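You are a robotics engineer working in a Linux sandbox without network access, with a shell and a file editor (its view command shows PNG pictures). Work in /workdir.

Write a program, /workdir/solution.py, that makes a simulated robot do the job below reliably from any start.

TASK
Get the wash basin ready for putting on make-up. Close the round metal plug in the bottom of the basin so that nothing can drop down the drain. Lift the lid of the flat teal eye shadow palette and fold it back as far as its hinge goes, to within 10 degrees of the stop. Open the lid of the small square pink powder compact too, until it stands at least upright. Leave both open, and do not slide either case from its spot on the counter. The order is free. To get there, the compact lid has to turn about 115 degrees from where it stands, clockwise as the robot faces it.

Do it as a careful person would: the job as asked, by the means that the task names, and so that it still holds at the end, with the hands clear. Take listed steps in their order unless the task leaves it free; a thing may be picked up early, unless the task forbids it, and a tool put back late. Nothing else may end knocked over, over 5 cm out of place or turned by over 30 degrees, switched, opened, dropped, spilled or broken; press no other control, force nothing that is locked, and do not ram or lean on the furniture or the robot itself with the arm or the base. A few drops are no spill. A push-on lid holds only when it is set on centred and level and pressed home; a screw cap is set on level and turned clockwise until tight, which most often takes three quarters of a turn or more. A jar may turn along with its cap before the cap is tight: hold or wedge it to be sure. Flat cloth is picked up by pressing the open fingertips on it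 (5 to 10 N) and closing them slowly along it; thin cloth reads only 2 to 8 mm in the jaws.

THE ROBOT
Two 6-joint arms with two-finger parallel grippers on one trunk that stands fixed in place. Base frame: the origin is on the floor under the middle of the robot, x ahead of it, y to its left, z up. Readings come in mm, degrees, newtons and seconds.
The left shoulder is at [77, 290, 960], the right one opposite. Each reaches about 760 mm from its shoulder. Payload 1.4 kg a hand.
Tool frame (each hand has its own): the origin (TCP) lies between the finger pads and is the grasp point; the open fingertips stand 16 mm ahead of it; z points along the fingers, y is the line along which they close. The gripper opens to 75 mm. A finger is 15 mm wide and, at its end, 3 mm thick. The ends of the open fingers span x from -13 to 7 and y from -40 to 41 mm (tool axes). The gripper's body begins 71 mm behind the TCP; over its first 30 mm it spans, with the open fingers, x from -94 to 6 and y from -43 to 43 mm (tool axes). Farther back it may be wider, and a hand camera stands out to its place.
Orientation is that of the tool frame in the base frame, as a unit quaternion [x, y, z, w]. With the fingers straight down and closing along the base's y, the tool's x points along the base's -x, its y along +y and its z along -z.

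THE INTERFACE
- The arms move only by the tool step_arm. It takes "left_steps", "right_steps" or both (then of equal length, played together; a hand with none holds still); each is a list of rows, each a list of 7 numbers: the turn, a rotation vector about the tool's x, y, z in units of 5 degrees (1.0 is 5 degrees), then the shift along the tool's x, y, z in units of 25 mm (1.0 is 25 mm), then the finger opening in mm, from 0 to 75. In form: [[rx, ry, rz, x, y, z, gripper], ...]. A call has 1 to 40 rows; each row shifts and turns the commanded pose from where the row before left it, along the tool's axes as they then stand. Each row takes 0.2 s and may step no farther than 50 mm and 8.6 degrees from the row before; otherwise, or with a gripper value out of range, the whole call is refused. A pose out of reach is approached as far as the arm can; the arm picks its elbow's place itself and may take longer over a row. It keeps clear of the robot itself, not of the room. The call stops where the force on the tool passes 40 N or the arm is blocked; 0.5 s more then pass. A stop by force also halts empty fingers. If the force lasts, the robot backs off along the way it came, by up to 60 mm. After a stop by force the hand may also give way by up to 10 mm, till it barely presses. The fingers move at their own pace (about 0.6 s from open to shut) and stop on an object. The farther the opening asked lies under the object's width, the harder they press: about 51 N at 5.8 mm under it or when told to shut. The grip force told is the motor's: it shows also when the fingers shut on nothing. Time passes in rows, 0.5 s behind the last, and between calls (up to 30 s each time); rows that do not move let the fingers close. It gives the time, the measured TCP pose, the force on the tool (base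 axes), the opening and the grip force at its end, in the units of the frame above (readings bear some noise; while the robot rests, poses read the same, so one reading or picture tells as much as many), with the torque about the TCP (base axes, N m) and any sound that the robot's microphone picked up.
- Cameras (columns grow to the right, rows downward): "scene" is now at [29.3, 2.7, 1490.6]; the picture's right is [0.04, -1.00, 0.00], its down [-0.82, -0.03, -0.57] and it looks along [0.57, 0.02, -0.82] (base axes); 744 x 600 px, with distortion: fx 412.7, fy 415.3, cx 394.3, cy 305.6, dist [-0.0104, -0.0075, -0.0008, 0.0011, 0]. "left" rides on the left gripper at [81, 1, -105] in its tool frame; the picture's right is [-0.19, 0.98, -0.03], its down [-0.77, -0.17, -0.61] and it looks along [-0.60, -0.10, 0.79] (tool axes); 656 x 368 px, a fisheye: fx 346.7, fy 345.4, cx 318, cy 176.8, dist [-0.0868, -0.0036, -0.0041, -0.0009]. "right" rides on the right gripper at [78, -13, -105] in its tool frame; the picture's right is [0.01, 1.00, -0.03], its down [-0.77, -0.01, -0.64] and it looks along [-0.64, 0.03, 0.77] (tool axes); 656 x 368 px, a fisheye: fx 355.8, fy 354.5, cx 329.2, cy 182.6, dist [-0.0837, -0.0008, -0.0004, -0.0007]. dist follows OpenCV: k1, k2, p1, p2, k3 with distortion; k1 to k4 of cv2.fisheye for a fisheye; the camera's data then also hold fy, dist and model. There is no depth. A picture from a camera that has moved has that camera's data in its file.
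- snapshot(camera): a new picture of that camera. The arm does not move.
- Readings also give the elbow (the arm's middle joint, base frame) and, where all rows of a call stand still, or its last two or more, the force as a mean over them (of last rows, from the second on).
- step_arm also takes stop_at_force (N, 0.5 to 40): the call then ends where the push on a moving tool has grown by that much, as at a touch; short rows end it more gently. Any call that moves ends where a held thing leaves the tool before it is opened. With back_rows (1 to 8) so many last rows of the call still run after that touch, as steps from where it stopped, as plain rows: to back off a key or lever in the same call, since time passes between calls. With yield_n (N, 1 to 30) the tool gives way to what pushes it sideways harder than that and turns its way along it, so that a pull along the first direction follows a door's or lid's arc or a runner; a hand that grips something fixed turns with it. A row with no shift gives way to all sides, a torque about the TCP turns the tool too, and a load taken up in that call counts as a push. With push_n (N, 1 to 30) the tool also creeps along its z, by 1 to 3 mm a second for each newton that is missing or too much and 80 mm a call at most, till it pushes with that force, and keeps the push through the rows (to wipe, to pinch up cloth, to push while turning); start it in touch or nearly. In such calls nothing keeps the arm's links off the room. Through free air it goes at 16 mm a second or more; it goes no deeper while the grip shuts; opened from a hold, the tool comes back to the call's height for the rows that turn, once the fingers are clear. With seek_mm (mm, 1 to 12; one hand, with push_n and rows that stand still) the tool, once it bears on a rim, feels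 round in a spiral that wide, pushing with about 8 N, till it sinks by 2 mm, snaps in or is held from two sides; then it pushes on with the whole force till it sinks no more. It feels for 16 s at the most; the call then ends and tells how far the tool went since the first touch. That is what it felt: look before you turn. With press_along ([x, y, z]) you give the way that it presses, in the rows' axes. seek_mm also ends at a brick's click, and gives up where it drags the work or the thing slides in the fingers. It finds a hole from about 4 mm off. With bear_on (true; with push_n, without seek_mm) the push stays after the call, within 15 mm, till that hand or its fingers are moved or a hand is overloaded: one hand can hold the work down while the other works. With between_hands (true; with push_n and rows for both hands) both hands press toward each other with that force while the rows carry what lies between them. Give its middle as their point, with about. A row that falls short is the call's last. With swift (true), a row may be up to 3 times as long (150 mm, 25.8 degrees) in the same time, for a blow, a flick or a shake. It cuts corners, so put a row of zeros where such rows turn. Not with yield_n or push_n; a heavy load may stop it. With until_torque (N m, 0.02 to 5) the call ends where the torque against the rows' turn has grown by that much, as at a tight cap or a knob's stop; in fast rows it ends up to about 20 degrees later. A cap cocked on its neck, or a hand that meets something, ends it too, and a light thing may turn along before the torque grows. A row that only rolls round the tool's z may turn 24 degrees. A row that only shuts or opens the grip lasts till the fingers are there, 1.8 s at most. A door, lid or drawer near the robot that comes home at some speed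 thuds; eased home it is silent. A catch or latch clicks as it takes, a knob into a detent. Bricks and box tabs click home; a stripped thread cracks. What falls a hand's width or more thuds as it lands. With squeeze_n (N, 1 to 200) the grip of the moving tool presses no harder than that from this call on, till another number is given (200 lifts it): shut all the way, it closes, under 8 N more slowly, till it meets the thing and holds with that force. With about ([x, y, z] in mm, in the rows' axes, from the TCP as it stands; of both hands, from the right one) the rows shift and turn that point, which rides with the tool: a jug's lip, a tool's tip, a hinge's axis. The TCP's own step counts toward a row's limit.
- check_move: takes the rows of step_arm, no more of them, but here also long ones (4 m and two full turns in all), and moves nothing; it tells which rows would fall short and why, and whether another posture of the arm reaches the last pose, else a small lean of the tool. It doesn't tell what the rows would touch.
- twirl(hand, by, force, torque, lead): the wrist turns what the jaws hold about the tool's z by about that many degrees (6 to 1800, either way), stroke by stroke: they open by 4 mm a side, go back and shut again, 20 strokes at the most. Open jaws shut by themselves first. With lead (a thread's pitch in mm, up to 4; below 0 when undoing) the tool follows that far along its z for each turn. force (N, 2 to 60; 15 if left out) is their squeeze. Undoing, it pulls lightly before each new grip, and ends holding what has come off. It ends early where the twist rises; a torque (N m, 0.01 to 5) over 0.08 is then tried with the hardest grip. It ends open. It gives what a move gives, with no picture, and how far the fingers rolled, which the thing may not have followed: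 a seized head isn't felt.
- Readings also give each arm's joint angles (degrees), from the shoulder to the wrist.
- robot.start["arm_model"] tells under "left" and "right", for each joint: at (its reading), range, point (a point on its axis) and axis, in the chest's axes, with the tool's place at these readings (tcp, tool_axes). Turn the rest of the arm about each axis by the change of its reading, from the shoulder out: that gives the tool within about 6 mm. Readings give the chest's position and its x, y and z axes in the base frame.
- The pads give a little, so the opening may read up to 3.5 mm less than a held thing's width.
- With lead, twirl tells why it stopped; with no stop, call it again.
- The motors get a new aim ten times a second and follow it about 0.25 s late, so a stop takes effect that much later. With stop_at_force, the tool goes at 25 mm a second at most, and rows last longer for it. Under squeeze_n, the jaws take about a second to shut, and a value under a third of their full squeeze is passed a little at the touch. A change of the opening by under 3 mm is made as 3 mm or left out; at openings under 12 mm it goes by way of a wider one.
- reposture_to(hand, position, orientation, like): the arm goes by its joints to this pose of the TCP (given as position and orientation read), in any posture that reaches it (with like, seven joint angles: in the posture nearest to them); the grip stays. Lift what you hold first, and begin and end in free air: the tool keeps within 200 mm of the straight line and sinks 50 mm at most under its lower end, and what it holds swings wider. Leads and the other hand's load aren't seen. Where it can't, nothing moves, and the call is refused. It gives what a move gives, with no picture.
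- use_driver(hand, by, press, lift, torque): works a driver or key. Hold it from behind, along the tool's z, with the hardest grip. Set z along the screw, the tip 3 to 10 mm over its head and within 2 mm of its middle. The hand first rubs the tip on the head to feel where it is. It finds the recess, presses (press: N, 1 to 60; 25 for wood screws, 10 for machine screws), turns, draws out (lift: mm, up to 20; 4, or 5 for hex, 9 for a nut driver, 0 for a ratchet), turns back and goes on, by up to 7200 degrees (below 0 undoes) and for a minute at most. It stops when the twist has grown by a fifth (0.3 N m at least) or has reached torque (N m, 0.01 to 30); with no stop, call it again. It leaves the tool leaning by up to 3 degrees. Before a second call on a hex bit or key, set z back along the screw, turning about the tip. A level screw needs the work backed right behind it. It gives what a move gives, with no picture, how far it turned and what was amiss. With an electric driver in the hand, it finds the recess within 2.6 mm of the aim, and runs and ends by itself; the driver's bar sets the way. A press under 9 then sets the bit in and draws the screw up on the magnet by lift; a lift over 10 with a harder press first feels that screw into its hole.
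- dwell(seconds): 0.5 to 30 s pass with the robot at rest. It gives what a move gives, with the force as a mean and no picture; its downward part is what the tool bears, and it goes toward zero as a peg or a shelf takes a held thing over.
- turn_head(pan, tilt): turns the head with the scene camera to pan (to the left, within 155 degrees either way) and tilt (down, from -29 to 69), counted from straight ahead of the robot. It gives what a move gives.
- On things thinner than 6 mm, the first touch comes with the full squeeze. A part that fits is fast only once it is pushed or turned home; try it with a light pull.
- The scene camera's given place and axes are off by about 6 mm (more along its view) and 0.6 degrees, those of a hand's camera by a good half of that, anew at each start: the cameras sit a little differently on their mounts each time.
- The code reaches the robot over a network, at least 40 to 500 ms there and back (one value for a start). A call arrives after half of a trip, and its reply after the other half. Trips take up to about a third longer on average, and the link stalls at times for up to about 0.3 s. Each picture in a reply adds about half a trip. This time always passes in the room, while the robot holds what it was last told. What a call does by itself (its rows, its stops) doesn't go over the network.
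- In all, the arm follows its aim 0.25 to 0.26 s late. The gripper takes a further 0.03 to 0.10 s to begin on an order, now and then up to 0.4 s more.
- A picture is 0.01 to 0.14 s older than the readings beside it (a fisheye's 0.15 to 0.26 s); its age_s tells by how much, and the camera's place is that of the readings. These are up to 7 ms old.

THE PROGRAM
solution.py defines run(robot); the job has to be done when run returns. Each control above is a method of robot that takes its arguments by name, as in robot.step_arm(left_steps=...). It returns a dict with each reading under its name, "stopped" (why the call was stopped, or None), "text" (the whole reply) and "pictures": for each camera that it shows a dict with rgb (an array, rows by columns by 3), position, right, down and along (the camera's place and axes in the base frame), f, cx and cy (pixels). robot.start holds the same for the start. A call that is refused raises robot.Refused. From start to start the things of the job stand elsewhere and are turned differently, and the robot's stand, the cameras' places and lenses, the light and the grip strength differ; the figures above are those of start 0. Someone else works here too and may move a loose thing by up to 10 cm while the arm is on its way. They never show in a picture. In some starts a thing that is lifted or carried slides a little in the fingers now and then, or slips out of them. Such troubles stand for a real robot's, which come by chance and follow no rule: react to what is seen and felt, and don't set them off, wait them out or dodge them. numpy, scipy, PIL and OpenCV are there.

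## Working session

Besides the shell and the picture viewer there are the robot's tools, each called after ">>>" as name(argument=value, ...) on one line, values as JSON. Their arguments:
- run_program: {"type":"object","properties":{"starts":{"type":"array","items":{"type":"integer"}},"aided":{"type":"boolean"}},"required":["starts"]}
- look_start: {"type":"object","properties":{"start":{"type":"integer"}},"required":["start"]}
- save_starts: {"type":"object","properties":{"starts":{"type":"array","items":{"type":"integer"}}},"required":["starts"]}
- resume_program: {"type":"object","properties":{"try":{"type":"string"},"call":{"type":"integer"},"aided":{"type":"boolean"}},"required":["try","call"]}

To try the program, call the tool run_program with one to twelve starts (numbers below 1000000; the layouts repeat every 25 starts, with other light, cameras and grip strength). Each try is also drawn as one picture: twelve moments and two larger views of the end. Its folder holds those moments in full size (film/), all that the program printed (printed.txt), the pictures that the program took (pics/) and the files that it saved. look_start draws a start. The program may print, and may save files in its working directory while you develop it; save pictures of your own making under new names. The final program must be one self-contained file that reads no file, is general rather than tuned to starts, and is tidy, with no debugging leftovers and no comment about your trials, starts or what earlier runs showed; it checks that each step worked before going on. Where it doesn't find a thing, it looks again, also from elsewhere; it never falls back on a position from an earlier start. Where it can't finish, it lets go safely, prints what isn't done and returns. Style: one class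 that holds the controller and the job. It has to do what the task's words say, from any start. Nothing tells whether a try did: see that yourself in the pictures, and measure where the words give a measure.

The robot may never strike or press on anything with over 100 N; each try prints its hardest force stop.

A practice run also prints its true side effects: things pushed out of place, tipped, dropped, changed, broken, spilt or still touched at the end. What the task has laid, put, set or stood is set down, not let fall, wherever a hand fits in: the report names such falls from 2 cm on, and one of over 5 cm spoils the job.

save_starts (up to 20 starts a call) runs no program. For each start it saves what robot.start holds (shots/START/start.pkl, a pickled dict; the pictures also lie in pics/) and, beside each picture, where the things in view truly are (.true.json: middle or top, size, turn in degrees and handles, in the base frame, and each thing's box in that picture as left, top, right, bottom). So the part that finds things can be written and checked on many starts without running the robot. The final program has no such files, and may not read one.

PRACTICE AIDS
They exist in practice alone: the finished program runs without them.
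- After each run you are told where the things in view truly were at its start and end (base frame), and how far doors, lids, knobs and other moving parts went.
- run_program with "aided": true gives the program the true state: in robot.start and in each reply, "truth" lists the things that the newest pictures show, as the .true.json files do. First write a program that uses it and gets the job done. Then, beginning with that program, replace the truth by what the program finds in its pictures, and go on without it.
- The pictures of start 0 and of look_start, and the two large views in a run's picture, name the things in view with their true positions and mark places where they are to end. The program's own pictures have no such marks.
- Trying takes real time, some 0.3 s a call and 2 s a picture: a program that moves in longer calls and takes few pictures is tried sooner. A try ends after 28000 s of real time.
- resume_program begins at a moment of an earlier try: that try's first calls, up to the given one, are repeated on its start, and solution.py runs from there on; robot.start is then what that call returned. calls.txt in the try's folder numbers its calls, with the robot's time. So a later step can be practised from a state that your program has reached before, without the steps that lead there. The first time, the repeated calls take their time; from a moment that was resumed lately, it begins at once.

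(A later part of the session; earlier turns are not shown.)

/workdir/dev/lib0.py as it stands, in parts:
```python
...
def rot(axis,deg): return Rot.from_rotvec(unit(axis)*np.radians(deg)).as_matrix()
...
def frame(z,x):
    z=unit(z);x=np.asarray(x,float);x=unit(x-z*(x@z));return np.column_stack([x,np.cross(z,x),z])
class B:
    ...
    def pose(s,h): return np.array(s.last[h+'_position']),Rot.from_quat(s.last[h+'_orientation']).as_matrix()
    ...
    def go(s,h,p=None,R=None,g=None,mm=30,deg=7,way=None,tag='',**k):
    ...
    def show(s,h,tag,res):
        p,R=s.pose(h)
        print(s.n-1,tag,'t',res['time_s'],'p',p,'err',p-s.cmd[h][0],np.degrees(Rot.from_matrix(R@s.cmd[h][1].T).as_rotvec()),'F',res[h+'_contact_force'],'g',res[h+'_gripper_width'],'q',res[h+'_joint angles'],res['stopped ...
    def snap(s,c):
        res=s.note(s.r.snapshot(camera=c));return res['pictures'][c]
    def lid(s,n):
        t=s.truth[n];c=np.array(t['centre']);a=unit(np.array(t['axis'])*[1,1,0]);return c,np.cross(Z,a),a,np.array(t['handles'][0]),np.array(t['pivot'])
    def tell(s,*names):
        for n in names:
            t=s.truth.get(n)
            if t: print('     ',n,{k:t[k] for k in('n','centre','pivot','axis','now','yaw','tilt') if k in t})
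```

```bash
cd /workdir; ls runs/004_start0 runs/004_start0/pics | head -70 | tr '\n' ' '; sed -n 2,70p runs/004_start0/printed.txt | cut -c1-260 | grep -v '^left_'
```

```text
runs/004_start0: calls.txt film film.png pics printed.txt solution.py  runs/004_start0/pics: 000_left.json 000_left.png 000_right.json 000_right.png 000_scene.json 000_scene.png 005_right.json 005_right.png 007_right.json 007_right.png 009_right.json 009_right.png 010_scene.json 010_scene.png 011_left.json 011_left.png 014_right.json 014_right.png 020_right.json 020_right.png 021_scene.json 021_scene.png 023_right.json 023_right.png 027_right.json 027_right.png 029_right.json 029_right.png 030_scene.json 030_scene.png 032_right.json 032_right.png 034_right.json 034_right.png 036_right.json 036_right.png 039_right.json 039_right.png 041_right.json 041_right.png 043_right.json 043_right.png 045_right.json 045_right.png 048_right.json 048_right.png 050_right.json 050_right.png [321. -78. 814.] [ 0.1 -1.   0. ] [-1.  -0.1  0. ] [ 324. -109.  814.] [318. -48. 810.]
1  t 3.7 p [ 325.7 -119.2  896.6] err [ 0.6 -0.3  2.6] [ 0.6 -0.  -0.4] F [1.3, -1.4, 2.8] g 74.9 q [40.5, 18.0, 0.0, 102.7, 58.9, 89.7, -55.4] None []
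time_s: 3.7
right_position: [325.7, -119.2, 896.6]
right_orientation: [0.743, -0.67, -0.003, -0.004]
right_contact_force: [1.3, -1.4, 2.8]
right_torque: [0.05, 0.07, 0.0]
right_gripper_width: 74.9
right_finger_force: 0.1
right_joint angles: [40.5, 18.0, 0.0, 102.7, 58.9, 89.7, -55.4]
right_elbow: [137.0, -233.9, 1210.9]
right joints allow a turn about the tool's z of: [180.0, -60.0]
chest position: [0.1, 0.0, 960.0]
chest axes: [[1.0, 0.0, 0.0], [0.0, 1.0, 0.0], [0.0, 0.0, 1.0]]
head pan, tilt: [2.1, 55.1]
dict_keys(['stopped', 'text', 'time_s', 'left_position', 'left_orientation', 'left_contact_force', 'left_torque', 'left_gripper_width', 'left_finger_force', 'left_joint angles', 'left_elbow', 'right_position', 'right_orientation', 'right_contact_force', 'right
2  t 4.8 p [ 325.9 -119.   896.7] err [ 0.8 -0.1  2.7] [ 0.5 -0.1 -0.4] F [1.3, 0.7, 2.0] g 74.9 q [40.5, 18.0, 0.0, 102.7, 58.9, 89.7, -55.4] None []
3  t 5.9 p [ 325.9 -119.   896.7] err [ 0.8 -0.1  2.7] [ 0.5 -0.1 -0.4] F [1.4, 0.9, 1.4] g 74.9 q [40.5, 18.0, 0.0, 102.7, 58.9, 89.7, -55.4] None []
taken
5  t 7.6 p [323.5 -90.9 853.9] err [ 1.7 -1.8  4.9] [ 0.7 -0.2 -0. ] F [-3.5, -4.9, 1.2] g 74.9 q [44.2, 24.6, 0.0, 103.8, 50.9, 89.6, -52.2] None []
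7  t 10.0 p [320.  -69.7 847.4] err [ 0.4 -0.5 -1.6] [-0.7  0.3 -0. ] F [5.1, 5.2, -0.9] g 74.9 q [37.5, 16.8, 0.0, 116.3, 34.0, 69.2, -56.4] None []
11  t 13.1 p [319.5 -69.8 846.9] err [-0.1 -0.6 -2.1] [-0.7  0.4 -0. ] F [1.2, 0.7, -0.2] g 0.0 q [37.5, 16.8, 0.0, 116.4, 33.9, 69.1, -56.4] None []
12  t 14.1 p [319.5 -69.8 846.9] err [-0.1 -0.6 -2.1] [-0.7  0.4 -0. ] F [1.0, 1.6, -0.5] g 0.0 q [37.5, 16.8, 0.0, 116.4, 33.9, 69.1, -56.4] None []
14  t 16.2 p [ 321.  -111.   893.6] err [-3.  -2.  -0.4] [0.2 0.3 0.3] F [-5.1, -5.6, -0.5] g 74.9 q [42.1, 18.9, 0.0, 102.3, 58.8, 89.6, -54.5] None []
15  t 19.6 p [ 322.7 -108.3  891.9] err [-1.3  0.7 -2.1] [-0.1  0.5  0.7] F [3.3, 3.0, -0.6] g 74.9 q [32.7, 23.2, 0.0, 96.9, 60.4, 89.8, 25.7] None []
16  t 21.3 p [341.4 -75.1 846.4] err [ 0.5  0.7 -2.6] [-0.   0.9  0.1] F [3.0, 3.5, 0.5] g 74.9 q [41.6, 15.4, 0.0, 119.5, 23.6, 104.4, 32.4] None []
19  t 23.4 p [ 344.2 -102.6  847.6] err [ 0.2  1.  -1.4] [-0.2  0.4 -0.3] F [3.9, 5.0, 0.0] g 74.9 q [37.8, 12.0, 0.0, 123.7, 21.8, 103.5, 28.9] None []
21  t 25.5 p [318.5 -78.4 936. ] err [-2.5 -0.4  2. ] [-0.2 -0.3  0.6] F [-7.1, -3.9, -1.5] g 0.0 q [36.4, 23.2, 0.0, 86.5, 70.2, 90.3, 35.9] None []
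22  t 27.9 p [ 524.2 -141.5  854.8] err [-3.8  0.5  4.8] [-0.2  0.2 -0.5] F [-4.9, -1.3, 0.2] g 0.0 q [18.7, 41.1, 0.0, 77.7, 38.2, 89.7, 0.1] None []
24  t 30.1 p [ 586.4 -116.   764.6] err [-1.6  6.  14.6] [ 0.5 -0.4  0.2] F [-13.9, -3.1, 4.6] g 0.0 q [19.0, 64.9, 0.0, 54.8, 36.5, 89.0, -0.1] None []
27  t 32.5 p [ 586.8 -116.9  752.7] err [-1.2  5.1  8.7] [ 0.5 -0.1  0.1] F [-4.5, -1.2, 2.0] g 0.0 q [18.9, 66.4, 0.0, 54.7, 35.5, 89.0, -0.1] None []
      basin stopper {'n': 29, 'centre': [588.0, -122.0, 700.0], 'axis': [0.0, 0.0, 1.0], 'now': 14.0}
      drain lift rod {'n': 29, 'centre': [674.0, -271.0, 869.0], 'axis': [0.0, 0.0, 1.0], 'now': -0.0}
29  t 33.9 p [ 587.2 -119.2  745.2] err [-0.8  2.8  7.2] [0.3 0.  0. ] F [-4.6, -1.0, 2.7] g 0.0 q [18.6, 67.3, 0.0, 54.7, 34.8, 89.0, -0.2] None []
      basin stopper {'n': 31, 'centre': [588.0, -122.0, 700.0], 'axis': [0.0, 0.0, 1.0], 'now': 14.0}
      drain lift rod {'n': 31, 'centre': [674.0, -271.0, 869.0], 'axis': [0.0, 0.0, 1.0], 'now': -0.0}
31  t 35.5 p [ 590.1 -118.3  742.1] err [ 2.1  3.7 10.1] [ 0.5 -0.6 -0.1] F [-0.6, 0.8, 1.1] g 0.0 q [18.6, 67.6, 0.0, 54.8, 33.6, 89.0, -0.2] None []
      basin stopper {'n': 33, 'centre': [588.0, -122.0, 700.0], 'axis': [0.0, 0.0, 1.0], 'now': 14.0}
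      drain lift rod {'n': 33, 'centre': [674.0, -271.0, 869.0], 'axis': [0.0, 0.0, 1.0], 'now': -0.0}
33  t 37.1 p [ 588.9 -118.8  733.5] err [0.9 3.2 7.5] [ 0.4 -0.3  0. ] F [5.4, 1.7, -0.2] g 0.0 q [18.6, 68.6, 0.0, 54.8, 33.0, 89.0, -0.3] None []
      basin stopper {'n': 35, 'centre': [588.0, -122.0, 700.0], 'axis': [0.0, 0.0, 1.0], 'now': 14.0}
      drain lift rod {'n': 35, 'centre': [674.0, -271.0, 869.0], 'axis': [0.0, 0.0, 1.0], 'now': -0.0}
35  t 38.7 p [ 588.  -119.2  726.2] err [0.  2.8 6.2] [ 0.3 -0.1  0. ] F [-4.2, -1.6, 1.1] g 0.0 q [18.6, 69.4, 0.0, 54.8, 32.4, 89.0, -0.3] None []
      basin stopper {'n': 37, 'centre': [588.0, -122.0, 700.0], 'axis': [0.0, 0.0, 1.0], 'now': 14.0}
      drain lift rod {'n': 37, 'centre': [674.0, -271.0, 869.0], 'axis': [0.0, 0.0, 1.0], 'now': -0.0}
37  t 40.2 p [ 589.4 -118.8  722.5] err [1.4 3.2 8.5] [ 0.5 -0.4  0.1] F [-2.2, 0.0, 2.5] g 0.0 q [18.6, 69.9, 0.0, 54.9, 31.5, 89.0, -0.3] None []
      basin stopper {'n': 39, 'centre': [588.0, -122.0, 700.0], 'axis': [0.0, 0.0, 1.0], 'now': 14.0}
      drain lift rod {'n': 39, 'centre': [674.0, -271.0, 869.0], 'axis': [0.0, 0.0, 1.0], 'now': 0.0}
39  t 41.8 p [ 590.9 -118.6  722.1] err [ 2.9  3.4 14.1] [ 0.6 -0.9  0.1] F [-2.4, -0.4, 3.2] g 0.0 q [18.6, 70.0, 0.0, 54.9, 31.1, 89.0, -0.4] None []
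      basin stopper {'n': 41, 'centre': [588.0, -122.0, 699.0], 'axis': [0.0, 0.0, 1.0], 'now': 13.2}
      drain lift rod {'n': 41, 'centre': [674.0, -271.0, 870.0], 'axis': [0.0, 0.0, 1.0], 'now': 1.1}
41  t 43.3 p [ 590.9 -118.6  716.6] err [ 2.9  3.4 14.6] [ 0.6 -0.9  0.1] F [-6.0, -0.2, 3.9] g 0.0 q [18.6, 70.6, 0.0, 54.9, 30.3, 89.0, -0.4] None []
      basin stopper {'n': 43, 'centre': [588.0, -122.0, 695.0], 'axis': [0.0, 0.0, 1.0], 'now': 8.6}
      drain lift rod {'n': 43, 'centre': [674.0, -271.0, 877.0], 'axis': [0.0, 0.0, 1.0], 'now': 7.7}
43  t 45.9 p [ 528.9 -138.5  847.9] err [ 0.9  3.5 -2.1] [0.3 0.5 0.3] F [7.1, 2.3, -0.7] g 0.0 q [18.6, 43.0, 0.0, 76.1, 38.1, 88.7, -0.5] None []
      basin stopper {'n': 45, 'centre': [588.0, -122.0, 694.0], 'axis': [0.0, 0.0, 1.0], 'now': 8.3}
      drain lift rod {'n': 45, 'centre': [674.0, -271.0, 877.0], 'axis': [0.0, 0.0, 1.0], 'now': 8.1}
```

```bash
cd /workdir; cat > dev/tile.py <<'E'
import sys,cv2,numpy as np
# tile.py out cols scale files...
out,cols,sc=sys.argv[1],int(sys.argv[2]),float(sys.argv[3]);ims=[]
for f in sys.argv[4:]:
    im=cv2.imread(f);im=cv2.resize(im,None,fx=sc,fy=sc,interpolation=cv2.INTER_CUBIC if sc>1 else cv2.INTER_AREA)
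    cv2.putText(im,f.split('/')[-1][:-4],(5,18),0,.6,(0,0,255),2);ims.append(im)
H=max(i.shape[0] for i in ims);W=max(i.shape[1] for i in ims)
ims=[cv2.copyMakeBorder(i,0,H-i.shape[0],0,W-i.shape[1],0) for i in ims]
while len(ims)%cols: ims.append(ims[0]*0)
cv2.imwrite(out,np.vstack([np.hstack(ims[i:i+cols]) for i in range(0,len(ims),cols)]))
E
python3 dev/tile.py dev/t.png 2 1.4 $(ls runs/004_start0/pics/*right.png | sed -n '2,7p')
```

```text
(no output)
```

View /workdir/dev/t.png

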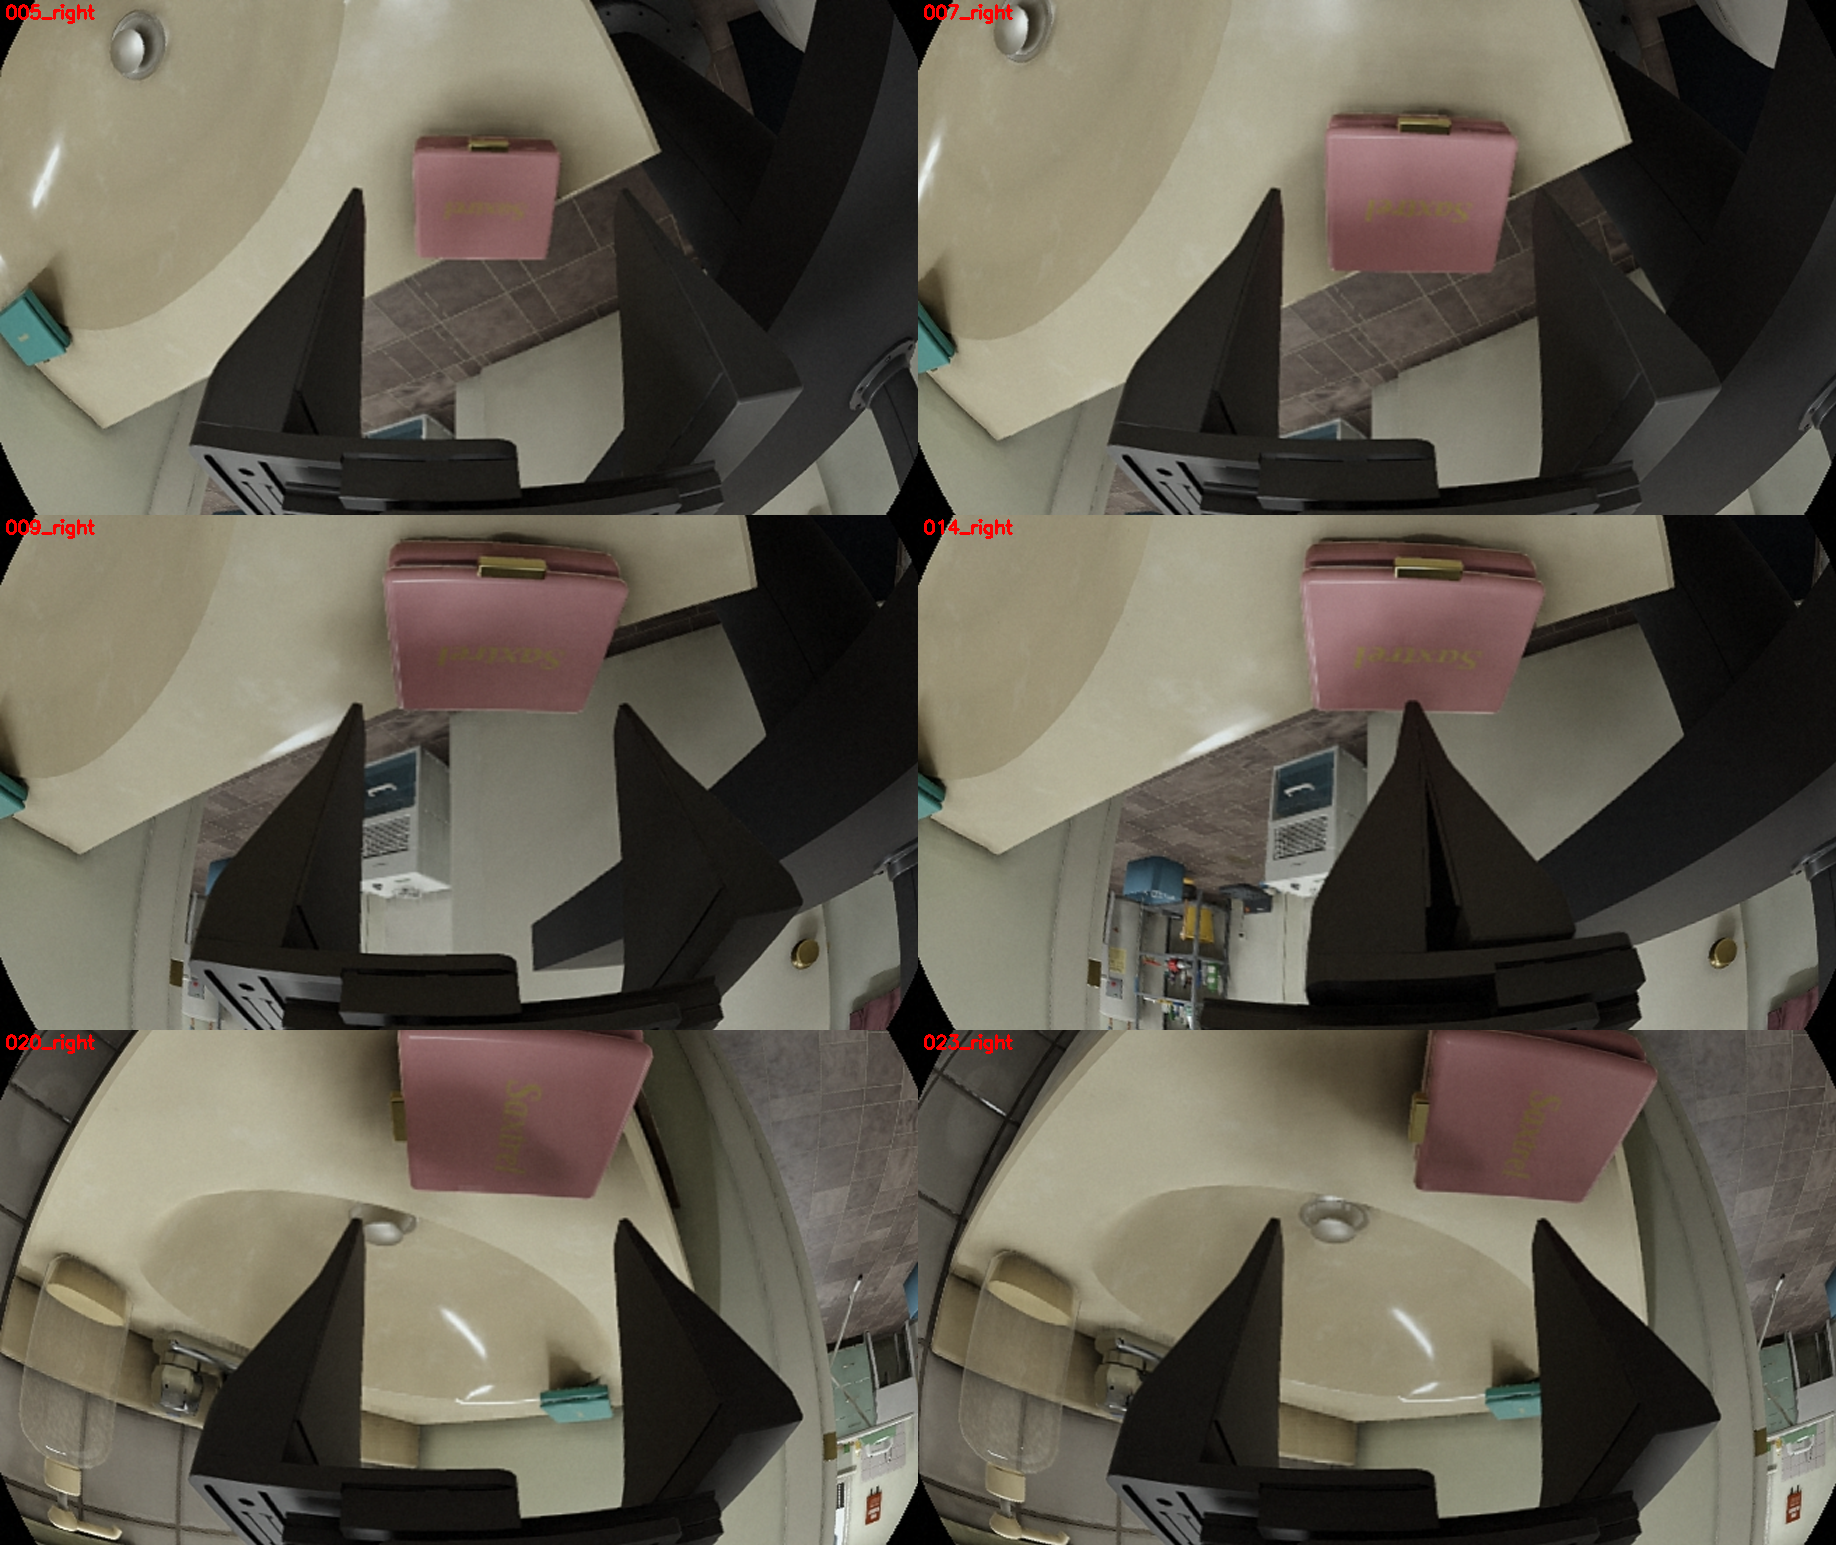

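```bash
cd /workdir; cat > dev/cam.py <<'E'
import numpy as np,cv2,json
from scipy.spatial.transform import Rotation as Rot
np.set_printoptions(precision=2,suppress=True,linewidth=200)
def load(f):
    c=json.load(open(f[:-4]+'.json'));c={k:(np.array(v) if isinstance(v,list) else v) for k,v in c.items()};c['rgb']=cv2.imread(f)[:,:,::-1].copy();return c
def camR(c):
    M=np.column_stack([c['right'],c['down'],c['along']]);u,_,v=np.linalg.svd(M);return u@v
def projc(c,X):
    d=c['dist']
    if c['model']=='fisheye':
        r=np.hypot(X[...,0],X[...,1])+1e-9;th=np.arctan2(r,X[...,2]);t2=th*th
        s=th*(1+t2*(d[0]+t2*(d[1]+t2*(d[2]+t2*d[3]))))/r;x,y=X[...,0]*s,X[...,1]*s
    else:
        a,b=X[...,0]/X[...,2],X[...,1]/X[...,2];r2=a*a+b*b;k=1+r2*(d[0]+r2*(d[1]+r2*d[4]))
        x=a*k+2*d[2]*a*b+d[3]*(r2+2*a*a);y=b*k+d[2]*(r2+2*b*b)+2*d[3]*a*b
    return np.stack([c['f']*x+c['cx'],c['fy']*y+c['cy']],-1)
def proj(c,P): return projc(c,(np.asarray(P,float)-c['position'])@camR(c))
def rayc(c,px):
    K=np.array([[c['f'],0,c['cx']],[0,c['fy'],c['cy']],[0,0,1]]);px=np.asarray(px,float).reshape(-1,1,2)
    n=(cv2.fisheye.undistortPoints(px,K,c['dist']) if c['model']=='fisheye' else cv2.undistortPoints(px,K,c['dist'])).reshape(-1,2)
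    v=np.c_[n,np.ones(len(n))];return v/np.linalg.norm(v,axis=1)[:,None]
E
cat > dev/o1.py <<'E'
from cam import *
ims=[]
for k in(5,7,9,20):
    c=load(f'../runs/004_start0/pics/{k:03d}_right.png')
    ce=np.array([321,-77.5,0]);a=np.array([.994,.107,0]);n=np.array([.107,-.994,0])
    p0=proj(c,ce+[0,0,812]);x0,y0=int(p0[0]-110),max(0,int(p0[1]-80));S=4
    im=cv2.resize(c['rgb'][y0:y0+160,x0:x0+220,::-1],None,fx=S,fy=S,interpolation=cv2.INTER_CUBIC)
    im=np.clip(im*1.4,0,255).astype(np.uint8)
    for z in(797,809,818):
        P=[ce+[0,0,z]+i*32*a+j*29.5*n for i,j in[(1,1),(1,-1),(-1,-1),(-1,1)]]
        for p in proj(c,P): cv2.circle(im,tuple(((p-[x0,y0]+.5)*S).astype(int)),3,(0,255,0),-1)
    ims.append(im)
cv2.imwrite('t.png',np.vstack([np.hstack(ims[:2]),np.hstack(ims[2:])]))
E
cd dev; python3 o1.py; cd ..; python3 - <<'E'
import cv2,numpy as np
a=[cv2.resize(cv2.imread(f'runs/004_start0/pics/{k}_scene.png')[150:470,330:650],None,fx=2,fy=2,interpolation=cv2.INTER_CUBIC) for k in('010','021','030')]
im=np.hstack(a);im=(255*(im/255)**.6).astype(np.uint8);cv2.imwrite('dev/t2.png',im)
E
```

```text
(no output)
```

View /workdir/dev/t.png

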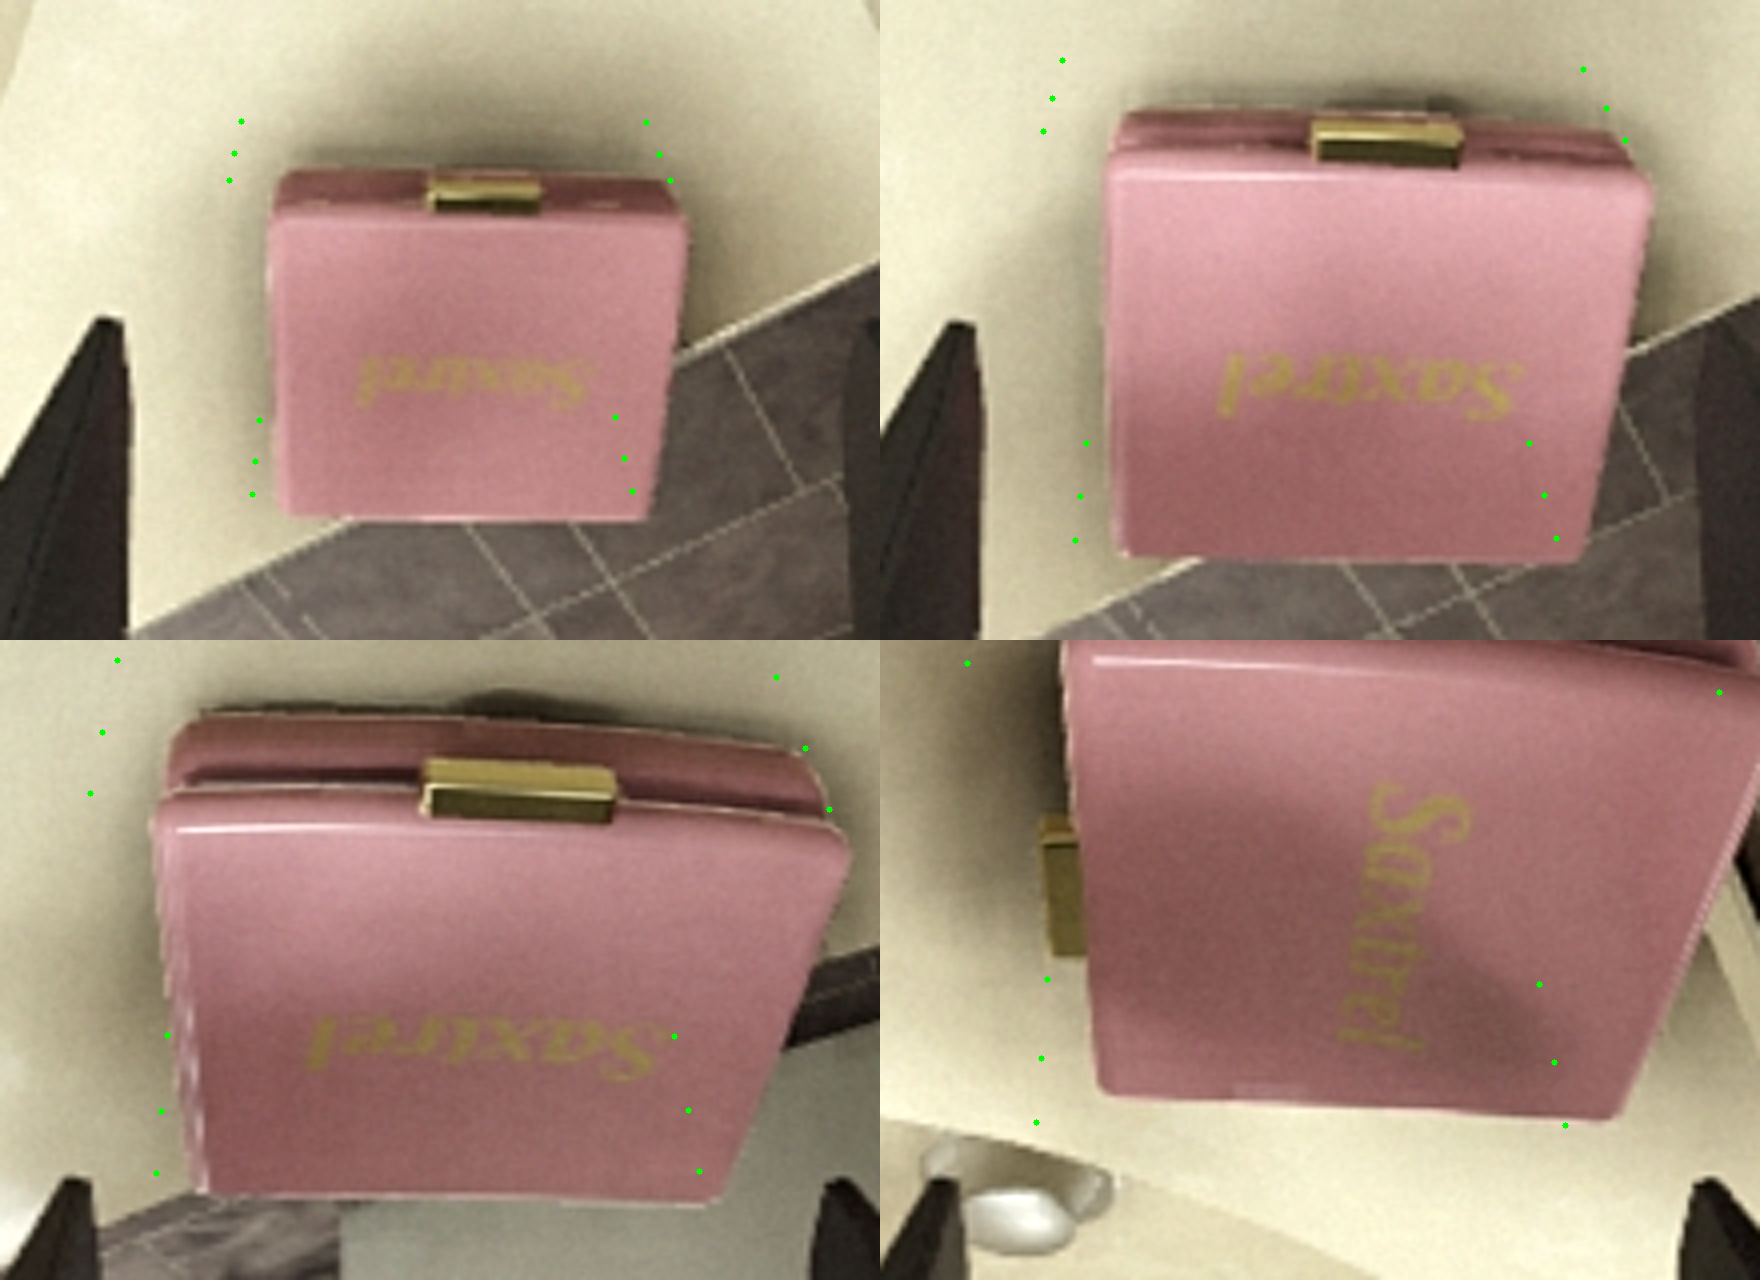

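View /workdir/dev/t2.png

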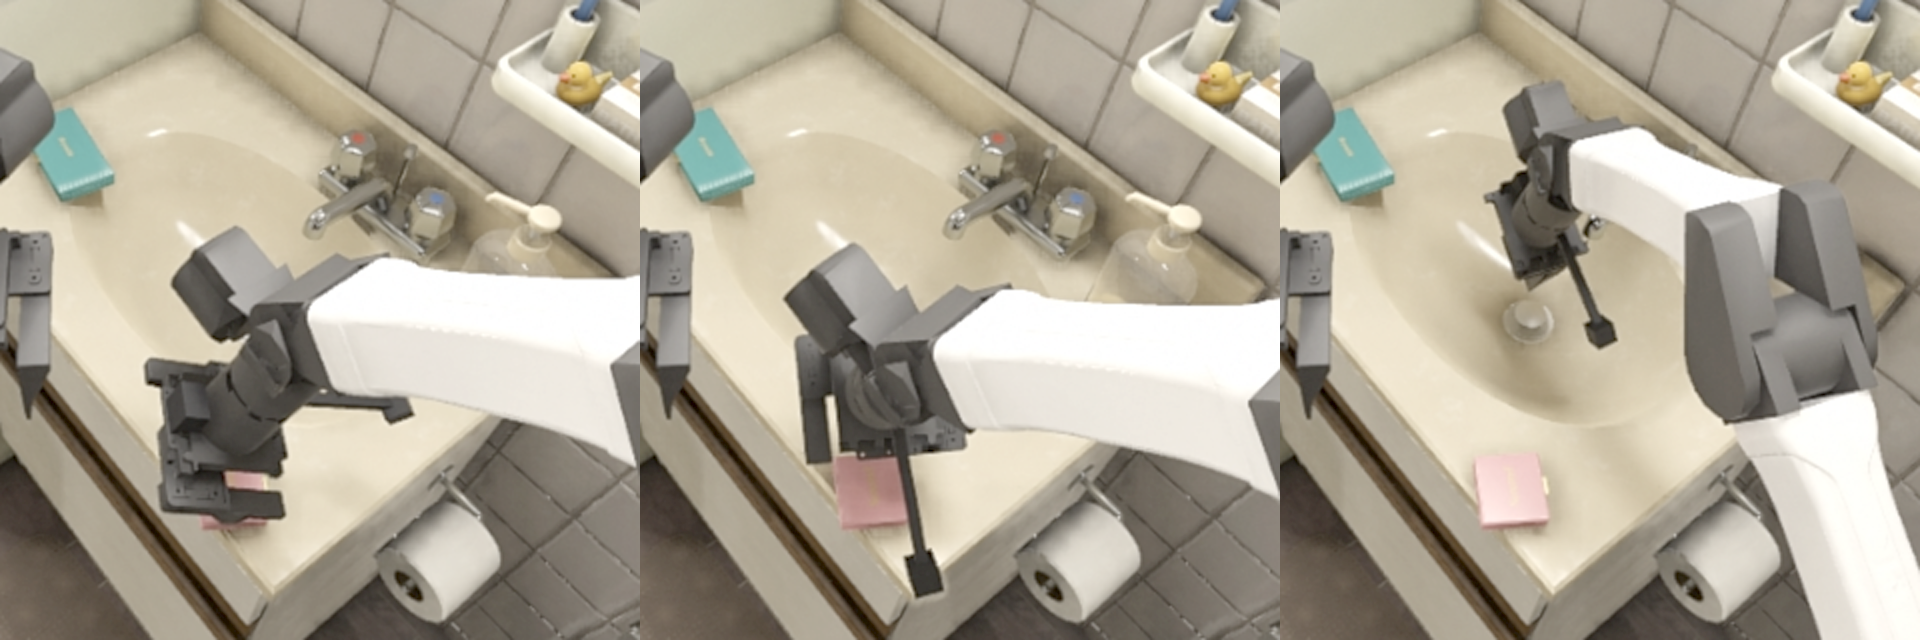

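```bash
cd /workdir; sed -i "s/,'q',res\[h+'_joint angles'\],res\['stopped'\],list(res.get('pictures',{})))/,res['stopped'])/" dev/lib0.py
cat > dev/e2.py <<'E'
def run(robot):
    b=B(robot);h='right'
    c,n,a,hd,pv=b.lid('clid')
    R=frame(-Z,n)
    off=R[:,1]*5-R[:,0]*5
    b.go(h,hd+Z*80,R)
    tip=c+n*20+Z*-1
    b.go(h,tip+off+Z*40,R);b.snap(h)
    def fine(p):
        for i in range(3):
            e=p-b.pose(h)[0]
            b.go(h,b.cmd[h][0]+e*(1 if i else .8),mm=4)
    fine(tip+off+Z*16)
    b.snap(h);b.tell('clid','powder compact')
    b.go(h,g=0,squeeze_n=5);b.go(h);b.snap(h);b.tell('clid','powder compact')
    c0=b.cmd[h][0].copy()
    for ang in(5,10,15,20,30,45,60):
        t=pv+rot(a,ang)@(tip-pv)
        b.go(h,c0+t-tip,mm=2);b.snap(h);b.tell('clid','powder compact')
    b.go(h,g=75);b.go(h);b.snap(h);b.tell('clid','powder compact')
    b.go(h,b.cmd[h][0]+Z*50);b.snap(h);b.tell('clid','powder compact');b.snap('scene')
E
cat dev/lib0.py dev/e2.py > solution.py
```

```text
(no output)
```

>>> run_program(starts=[0], aided=true)

```text
start 0: the program ran to its end; ended at 35 s after 30 calls; force stops 0; side effects: compact on the floor; compact was pushed out of place; picture: runs/005_start0/film.png
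truly, at the start (base frame, mm): basin stopper middle [588.0, -122.0, 700.0], slid to 14.0 (shut 0.0, open 14.0); compact lid middle [731.0, 101.0, 814.0], turned to -0.0 degrees (shut 0.0, open 115.0); compact lid middle [321.0, -78.0, 814.0], turned to -0.0 degrees (shut 0.0, open 115.0); powder compact middle [321.0, -77.0, 803.0], turned 6.0 degrees; soap pump middle [504.0, -322.0, 972.0], slid to -0.0 (shut 0.0, open 12.0); soap bottle middle [500.0, -328.0, 875.0], turned -155.0 degrees; small rubber duck middle [571.0, -343.0, 1058.0], turned -171.0 degrees; bath soap box middle [526.0, -393.0, 1054.0], turned -141.0 degrees; tip-out tray middle [490.0, 59.0, 664.0], turned to -0.0 degrees (shut 0.0, open 40.0); cold basin tap middle [621.0, -293.0, 846.0], turned to 0.0 degrees (shut 0.0, open 120.0); toothbrush middle [619.0, -344.0, 1129.0], turned -51.0 degrees; drain lift rod middle [674.0, -271.0, 869.0], slid to -0.0 (shut 0.0, open 20.0); hot basin tap middle [706.0, -223.0, 846.0], turned to 0.0 degrees (shut 0.0, open 120.0)
truly, at the end (base frame, mm): basin stopper middle [588.0, -122.0, 700.0], slid to 14.0 (shut 0.0, open 14.0); compact lid middle [731.0, 101.0, 814.0], turned to -0.0 degrees (shut 0.0, open 115.0); compact lid middle [366.0, 221.0, 19.0], turned to -0.0 degrees (shut 0.0, open 115.0); soap bottle middle [500.0, -328.0, 875.0], turned -155.0 degrees; soap pump middle [504.0, -322.0, 972.0], slid to -0.0 (shut 0.0, open 12.0); tip-out tray middle [490.0, 59.0, 664.0], turned to -0.0 degrees (shut 0.0, open 40.0); cold basin tap middle [621.0, -293.0, 846.0], turned to 0.0 degrees (shut 0.0, open 120.0); small rubber duck middle [571.0, -343.0, 1058.0], turned -171.0 degrees; bath soap box middle [526.0, -393.0, 1054.0], turned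 -141.0 degrees; drain lift rod middle [674.0, -271.0, 869.0], slid to -0.0 (shut 0.0, open 20.0); hot basin tap middle [706.0, -223.0, 846.0], turned to 0.0 degrees (shut 0.0, open 120.0)
truly, parts that move: basin stopper slides from 0 (shut) to 14 (open) mm: 14 at the start, 14 to 14 on the way, 14 at the end; compact lid turns from 0 (shut) to 115 (open) degrees: -0 at the start, -0 to -0 on the way, -0 at the end; compact lid turns from 0 (shut) to 115 (open) degrees: -0 at the start, -0 to -0 on the way, -0 at the end; soap pump slides from 0 (shut) to 12 (open) mm: -0 at the start, -0 to -0 on the way, -0 at the end; tip-out tray turns from 0 (shut) to 40 (open) degrees: -0 at the start, -0 to -0 on the way, -0 at the end; cold basin tap turns from 0 (shut) to 120 (open) degrees: 0 at the start, 0 to 0 on the way, 0 at the end; drain lift rod slides from 0 (shut) to 20 (open) mm: -0 at the start, -0 to -0 on the way, -0 at the end; hot basin tap turns from 0 (shut) to 120 (open) degrees: 0 at the start, 0 to 0 on the way, 0 at the end
1.0, 815.0], 'pivot': [313.0, -52.0, 811.0], 'axis': [-0.99, -0.11, 0.02], 'now': 0.0}
      powder compact {'n': 15, 'centre': [316.0, -81.0, 804.0], 'yaw': 6.0, 'tilt': 1}
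15  t 18.8 p [313.3 -95.5 832.5] err [-2.4 -3.3 -6.1] [-0.7  0.8 -0. ] F [0.5, 0.9, -3.0] g 64.2 None
      clid {'n': 17, 'centre': [316.0, -80.0, 818.0], 'pivot': [313.0, -50.0, 815.0], 'axis': [-0.99, -0.11, 0.02], 'now': 0.0}
      powder compact {'n': 17, 'centre': [316.0, -79.0, 808.0], 'yaw': 6.0, 'tilt': 1}
17  t 20.7 p [313.7 -94.3 835.9] err [-1.8 -3.7 -6.8] [-0.8  0.8 -0. ] F [0.1, -0.6, -2.0] g 64.2 None
      clid {'n': 19, 'centre': [316.0, -79.0, 822.0], 'pivot': [313.0, -49.0, 818.0], 'axis': [-0.99, -0.11, 0.02], 'now': 0.0}
      powder compact {'n': 19, 'centre': [316.0, -78.0, 812.0], 'yaw': 6.0, 'tilt': 1}
19  t 23.1 p [312.9 -90.7 843.3] err [-2.2 -4.2 -7.1] [-0.7  0.8 -0. ] F [0.5, -0.5, -2.3] g 64.2 None
      clid {'n': 21, 'centre': [316.0, -75.0, 829.0], 'pivot': [312.0, -45.0, 826.0], 'axis': [-0.99, -0.11, 0.02], 'now': 0.0}
      powder compact {'n': 21, 'centre': [315.0, -75.0, 819.0], 'yaw': 6.0, 'tilt': 1}
21  t 25.8 p [313.3 -81.5 855.7] err [-0.8 -3.6 -4.6] [-0.5  0.6  0.1] F [-1.8, -3.1, -2.7] g 64.2 None
      clid {'n': 23, 'centre': [316.0, -66.0, 842.0], 'pivot': [313.0, -36.0, 838.0], 'axis': [-0.99, -0.11, 0.01], 'now': 0.0}
      powder compact {'n': 23, 'centre': [316.0, -65.0, 831.0], 'yaw': 6.0, 'tilt': 1}
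23  t 28.6 p [313.1 -69.5 866.5] err [ 0.2 -2.4 -1.2] [0.2 0.  0.1] F [-1.9, -2.7, 0.5] g 64.2 None
      clid {'n': 25, 'centre': [316.0, -54.0, 853.0], 'pivot': [313.0, -24.0, 849.0], 'axis': [-0.99, -0.11, 0.0], 'now': 0.0}
      powder compact {'n': 25, 'centre': [316.0, -53.0, 843.0], 'yaw': 6.0, 'tilt': 0}
25  t 30.4 p [313.6 -68.4 867.3] err [ 0.7 -1.3 -0.4] [ 0.2 -0.1  0.1] F [-1.5, -4.1, -0.4] g 74.9 None
26  t 31.7 p [313.6 -68.4 867.3] err [ 0.7 -1.3 -0.4] [ 0.2 -0.1  0.1] F [-2.4, -3.2, -0.5] g 74.9 None
      clid {'n': 28, 'centre': [366.0, 221.0, 19.0], 'pivot': [338.0, 213.0, 15.0], 'axis': [0.28, -0.96, 0.0], 'now': -0.0}
      powder compact {'n': 26, 'centre': [304.0, -21.0, 724.0], 'yaw': 44.0, 'tilt': 95}
28  t 33.5 p [312.3 -70.9 910.6] err [-0.6 -3.8 -7.1] [-0.5  0.6  0.1] F [-2.1, -3.5, -3.3] g 74.9 None
      clid {'n': 30, 'centre': [366.0, 221.0, 19.0], 'pivot': [338.0, 213.0, 15.0], 'axis': [0.28, -0.96, 0.0], 'now': -0.0}
      powder compact {'n': 26, 'centre': [304.0, -21.0, 724.0], 'yaw': 44.0, 'tilt': 95}
```

```bash
cd /workdir; head -22 runs/005_start0/printed.txt | cut -c1-170; python3 dev/tile.py dev/t.png 2 1.3 $(ls runs/005_start0/pics/*right.png | sed -n '3p;4p;8p;11p')
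```

```text
1  t 3.5 p [ 324.7 -109.8  897.4] err [ 0.7 -0.8  3.4] [ 0.5 -0.3 -0.7] F [-2.1, -2.4, 1.5] g 74.9 None
2  t 4.8 p [319.9 -94.  859.3] err [ 2.2 -0.5  6.3] [ 0.5 -0.3  0.1] F [0.8, 0.0, 2.2] g 74.9 None
4  t 7.6 p [318.5 -91.3 832.4] err [2.6 1.7 3.6] [ 0.4 -0.2 -0. ] F [-1.3, -0.7, 1.8] g 74.9 None
5  t 8.8 p [316.8 -94.  828.6] err [1.7 1.2 3.2] [ 0.4 -0.2 -0. ] F [1.0, 0.5, 0.8] g 74.9 None
6  t 9.8 p [316.9 -93.6 828.2] err [0.9 1.  2.4] [ 0.4 -0.2 -0. ] F [0.3, -1.3, 1.9] g 74.9 None
      clid {'n': 8, 'centre': [321.0, -78.0, 814.0], 'pivot': [318.0, -48.0, 810.0], 'axis': [-0.99, -0.11, 0.0], 'now': -0.0}
      powder compact {'n': 8, 'centre': [321.0, -77.0, 803.0], 'yaw': 6.0, 'tilt': 0}
8  t 12.0 p [317.1 -93.6 827.1] err [1.1 1.  1.3] [ 0.2 -0.2 -0. ] F [2.1, 2.2, 1.4] g 64.2 None
9  t 13.0 p [317.1 -93.6 827.1] err [1.1 1.  1.3] [ 0.2 -0.2 -0. ] F [2.5, 1.8, 1.8] g 64.2 None
      clid {'n': 11, 'centre': [320.0, -78.0, 814.0], 'pivot': [316.0, -48.0, 810.0], 'axis': [-0.99, -0.1, 0.0], 'now': -0.0}
      powder compact {'n': 11, 'centre': [319.0, -77.0, 803.0], 'yaw': 6.0, 'tilt': 0}
11  t 14.9 p [316.  -94.3 827.2] err [ 0.1 -0.1 -2.9] [ 0.  -0.   0.1] F [0.8, -0.1, -1.5] g 64.2 None
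      clid {'n': 13, 'centre': [319.0, -78.0, 814.0], 'pivot': [316.0, -49.0, 810.0], 'axis': [-0.99, -0.1, 0.0], 'now': 0.0}
      powder compact {'n': 13, 'centre': [319.0, -78.0, 803.0], 'yaw': 6.0, 'tilt': 0}
13  t 16.9 p [313.  -96.7 828.3] err [-2.8 -3.3 -6.1] [-0.7  0.8 -0. ] F [0.7, -0.4, -2.4] g 64.2 None
      clid {'n': 15, 'centre': [316.0, -81.0, 815.0], 'pivot': [313.0, -52.0, 811.0], 'axis': [-0.99, -0.11, 0.02], 'now': 0.0}
      powder compact {'n': 15, 'centre': [316.0, -81.0, 804.0], 'yaw': 6.0, 'tilt': 1}
15  t 18.8 p [313.3 -95.5 832.5] err [-2.4 -3.3 -6.1] [-0.7  0.8 -0. ] F [0.5, 0.9, -3.0] g 64.2 None
      clid {'n': 17, 'centre': [316.0, -80.0, 818.0], 'pivot': [313.0, -50.0, 815.0], 'axis': [-0.99, -0.11, 0.02], 'now': 0.0}
      powder compact {'n': 17, 'centre': [316.0, -79.0, 808.0], 'yaw': 6.0, 'tilt': 1}
17  t 20.7 p [313.7 -94.3 835.9] err [-1.8 -3.7 -6.8] [-0.8  0.8 -0. ] F [0.1, -0.6, -2.0] g 64.2 None
      clid {'n': 19, 'centre': [316.0, -79.0, 822.0], 'pivot': [313.0, -49.0, 818.0], 'axis': [-0.99, -0.11, 0.02], 'now': 0.0}
```

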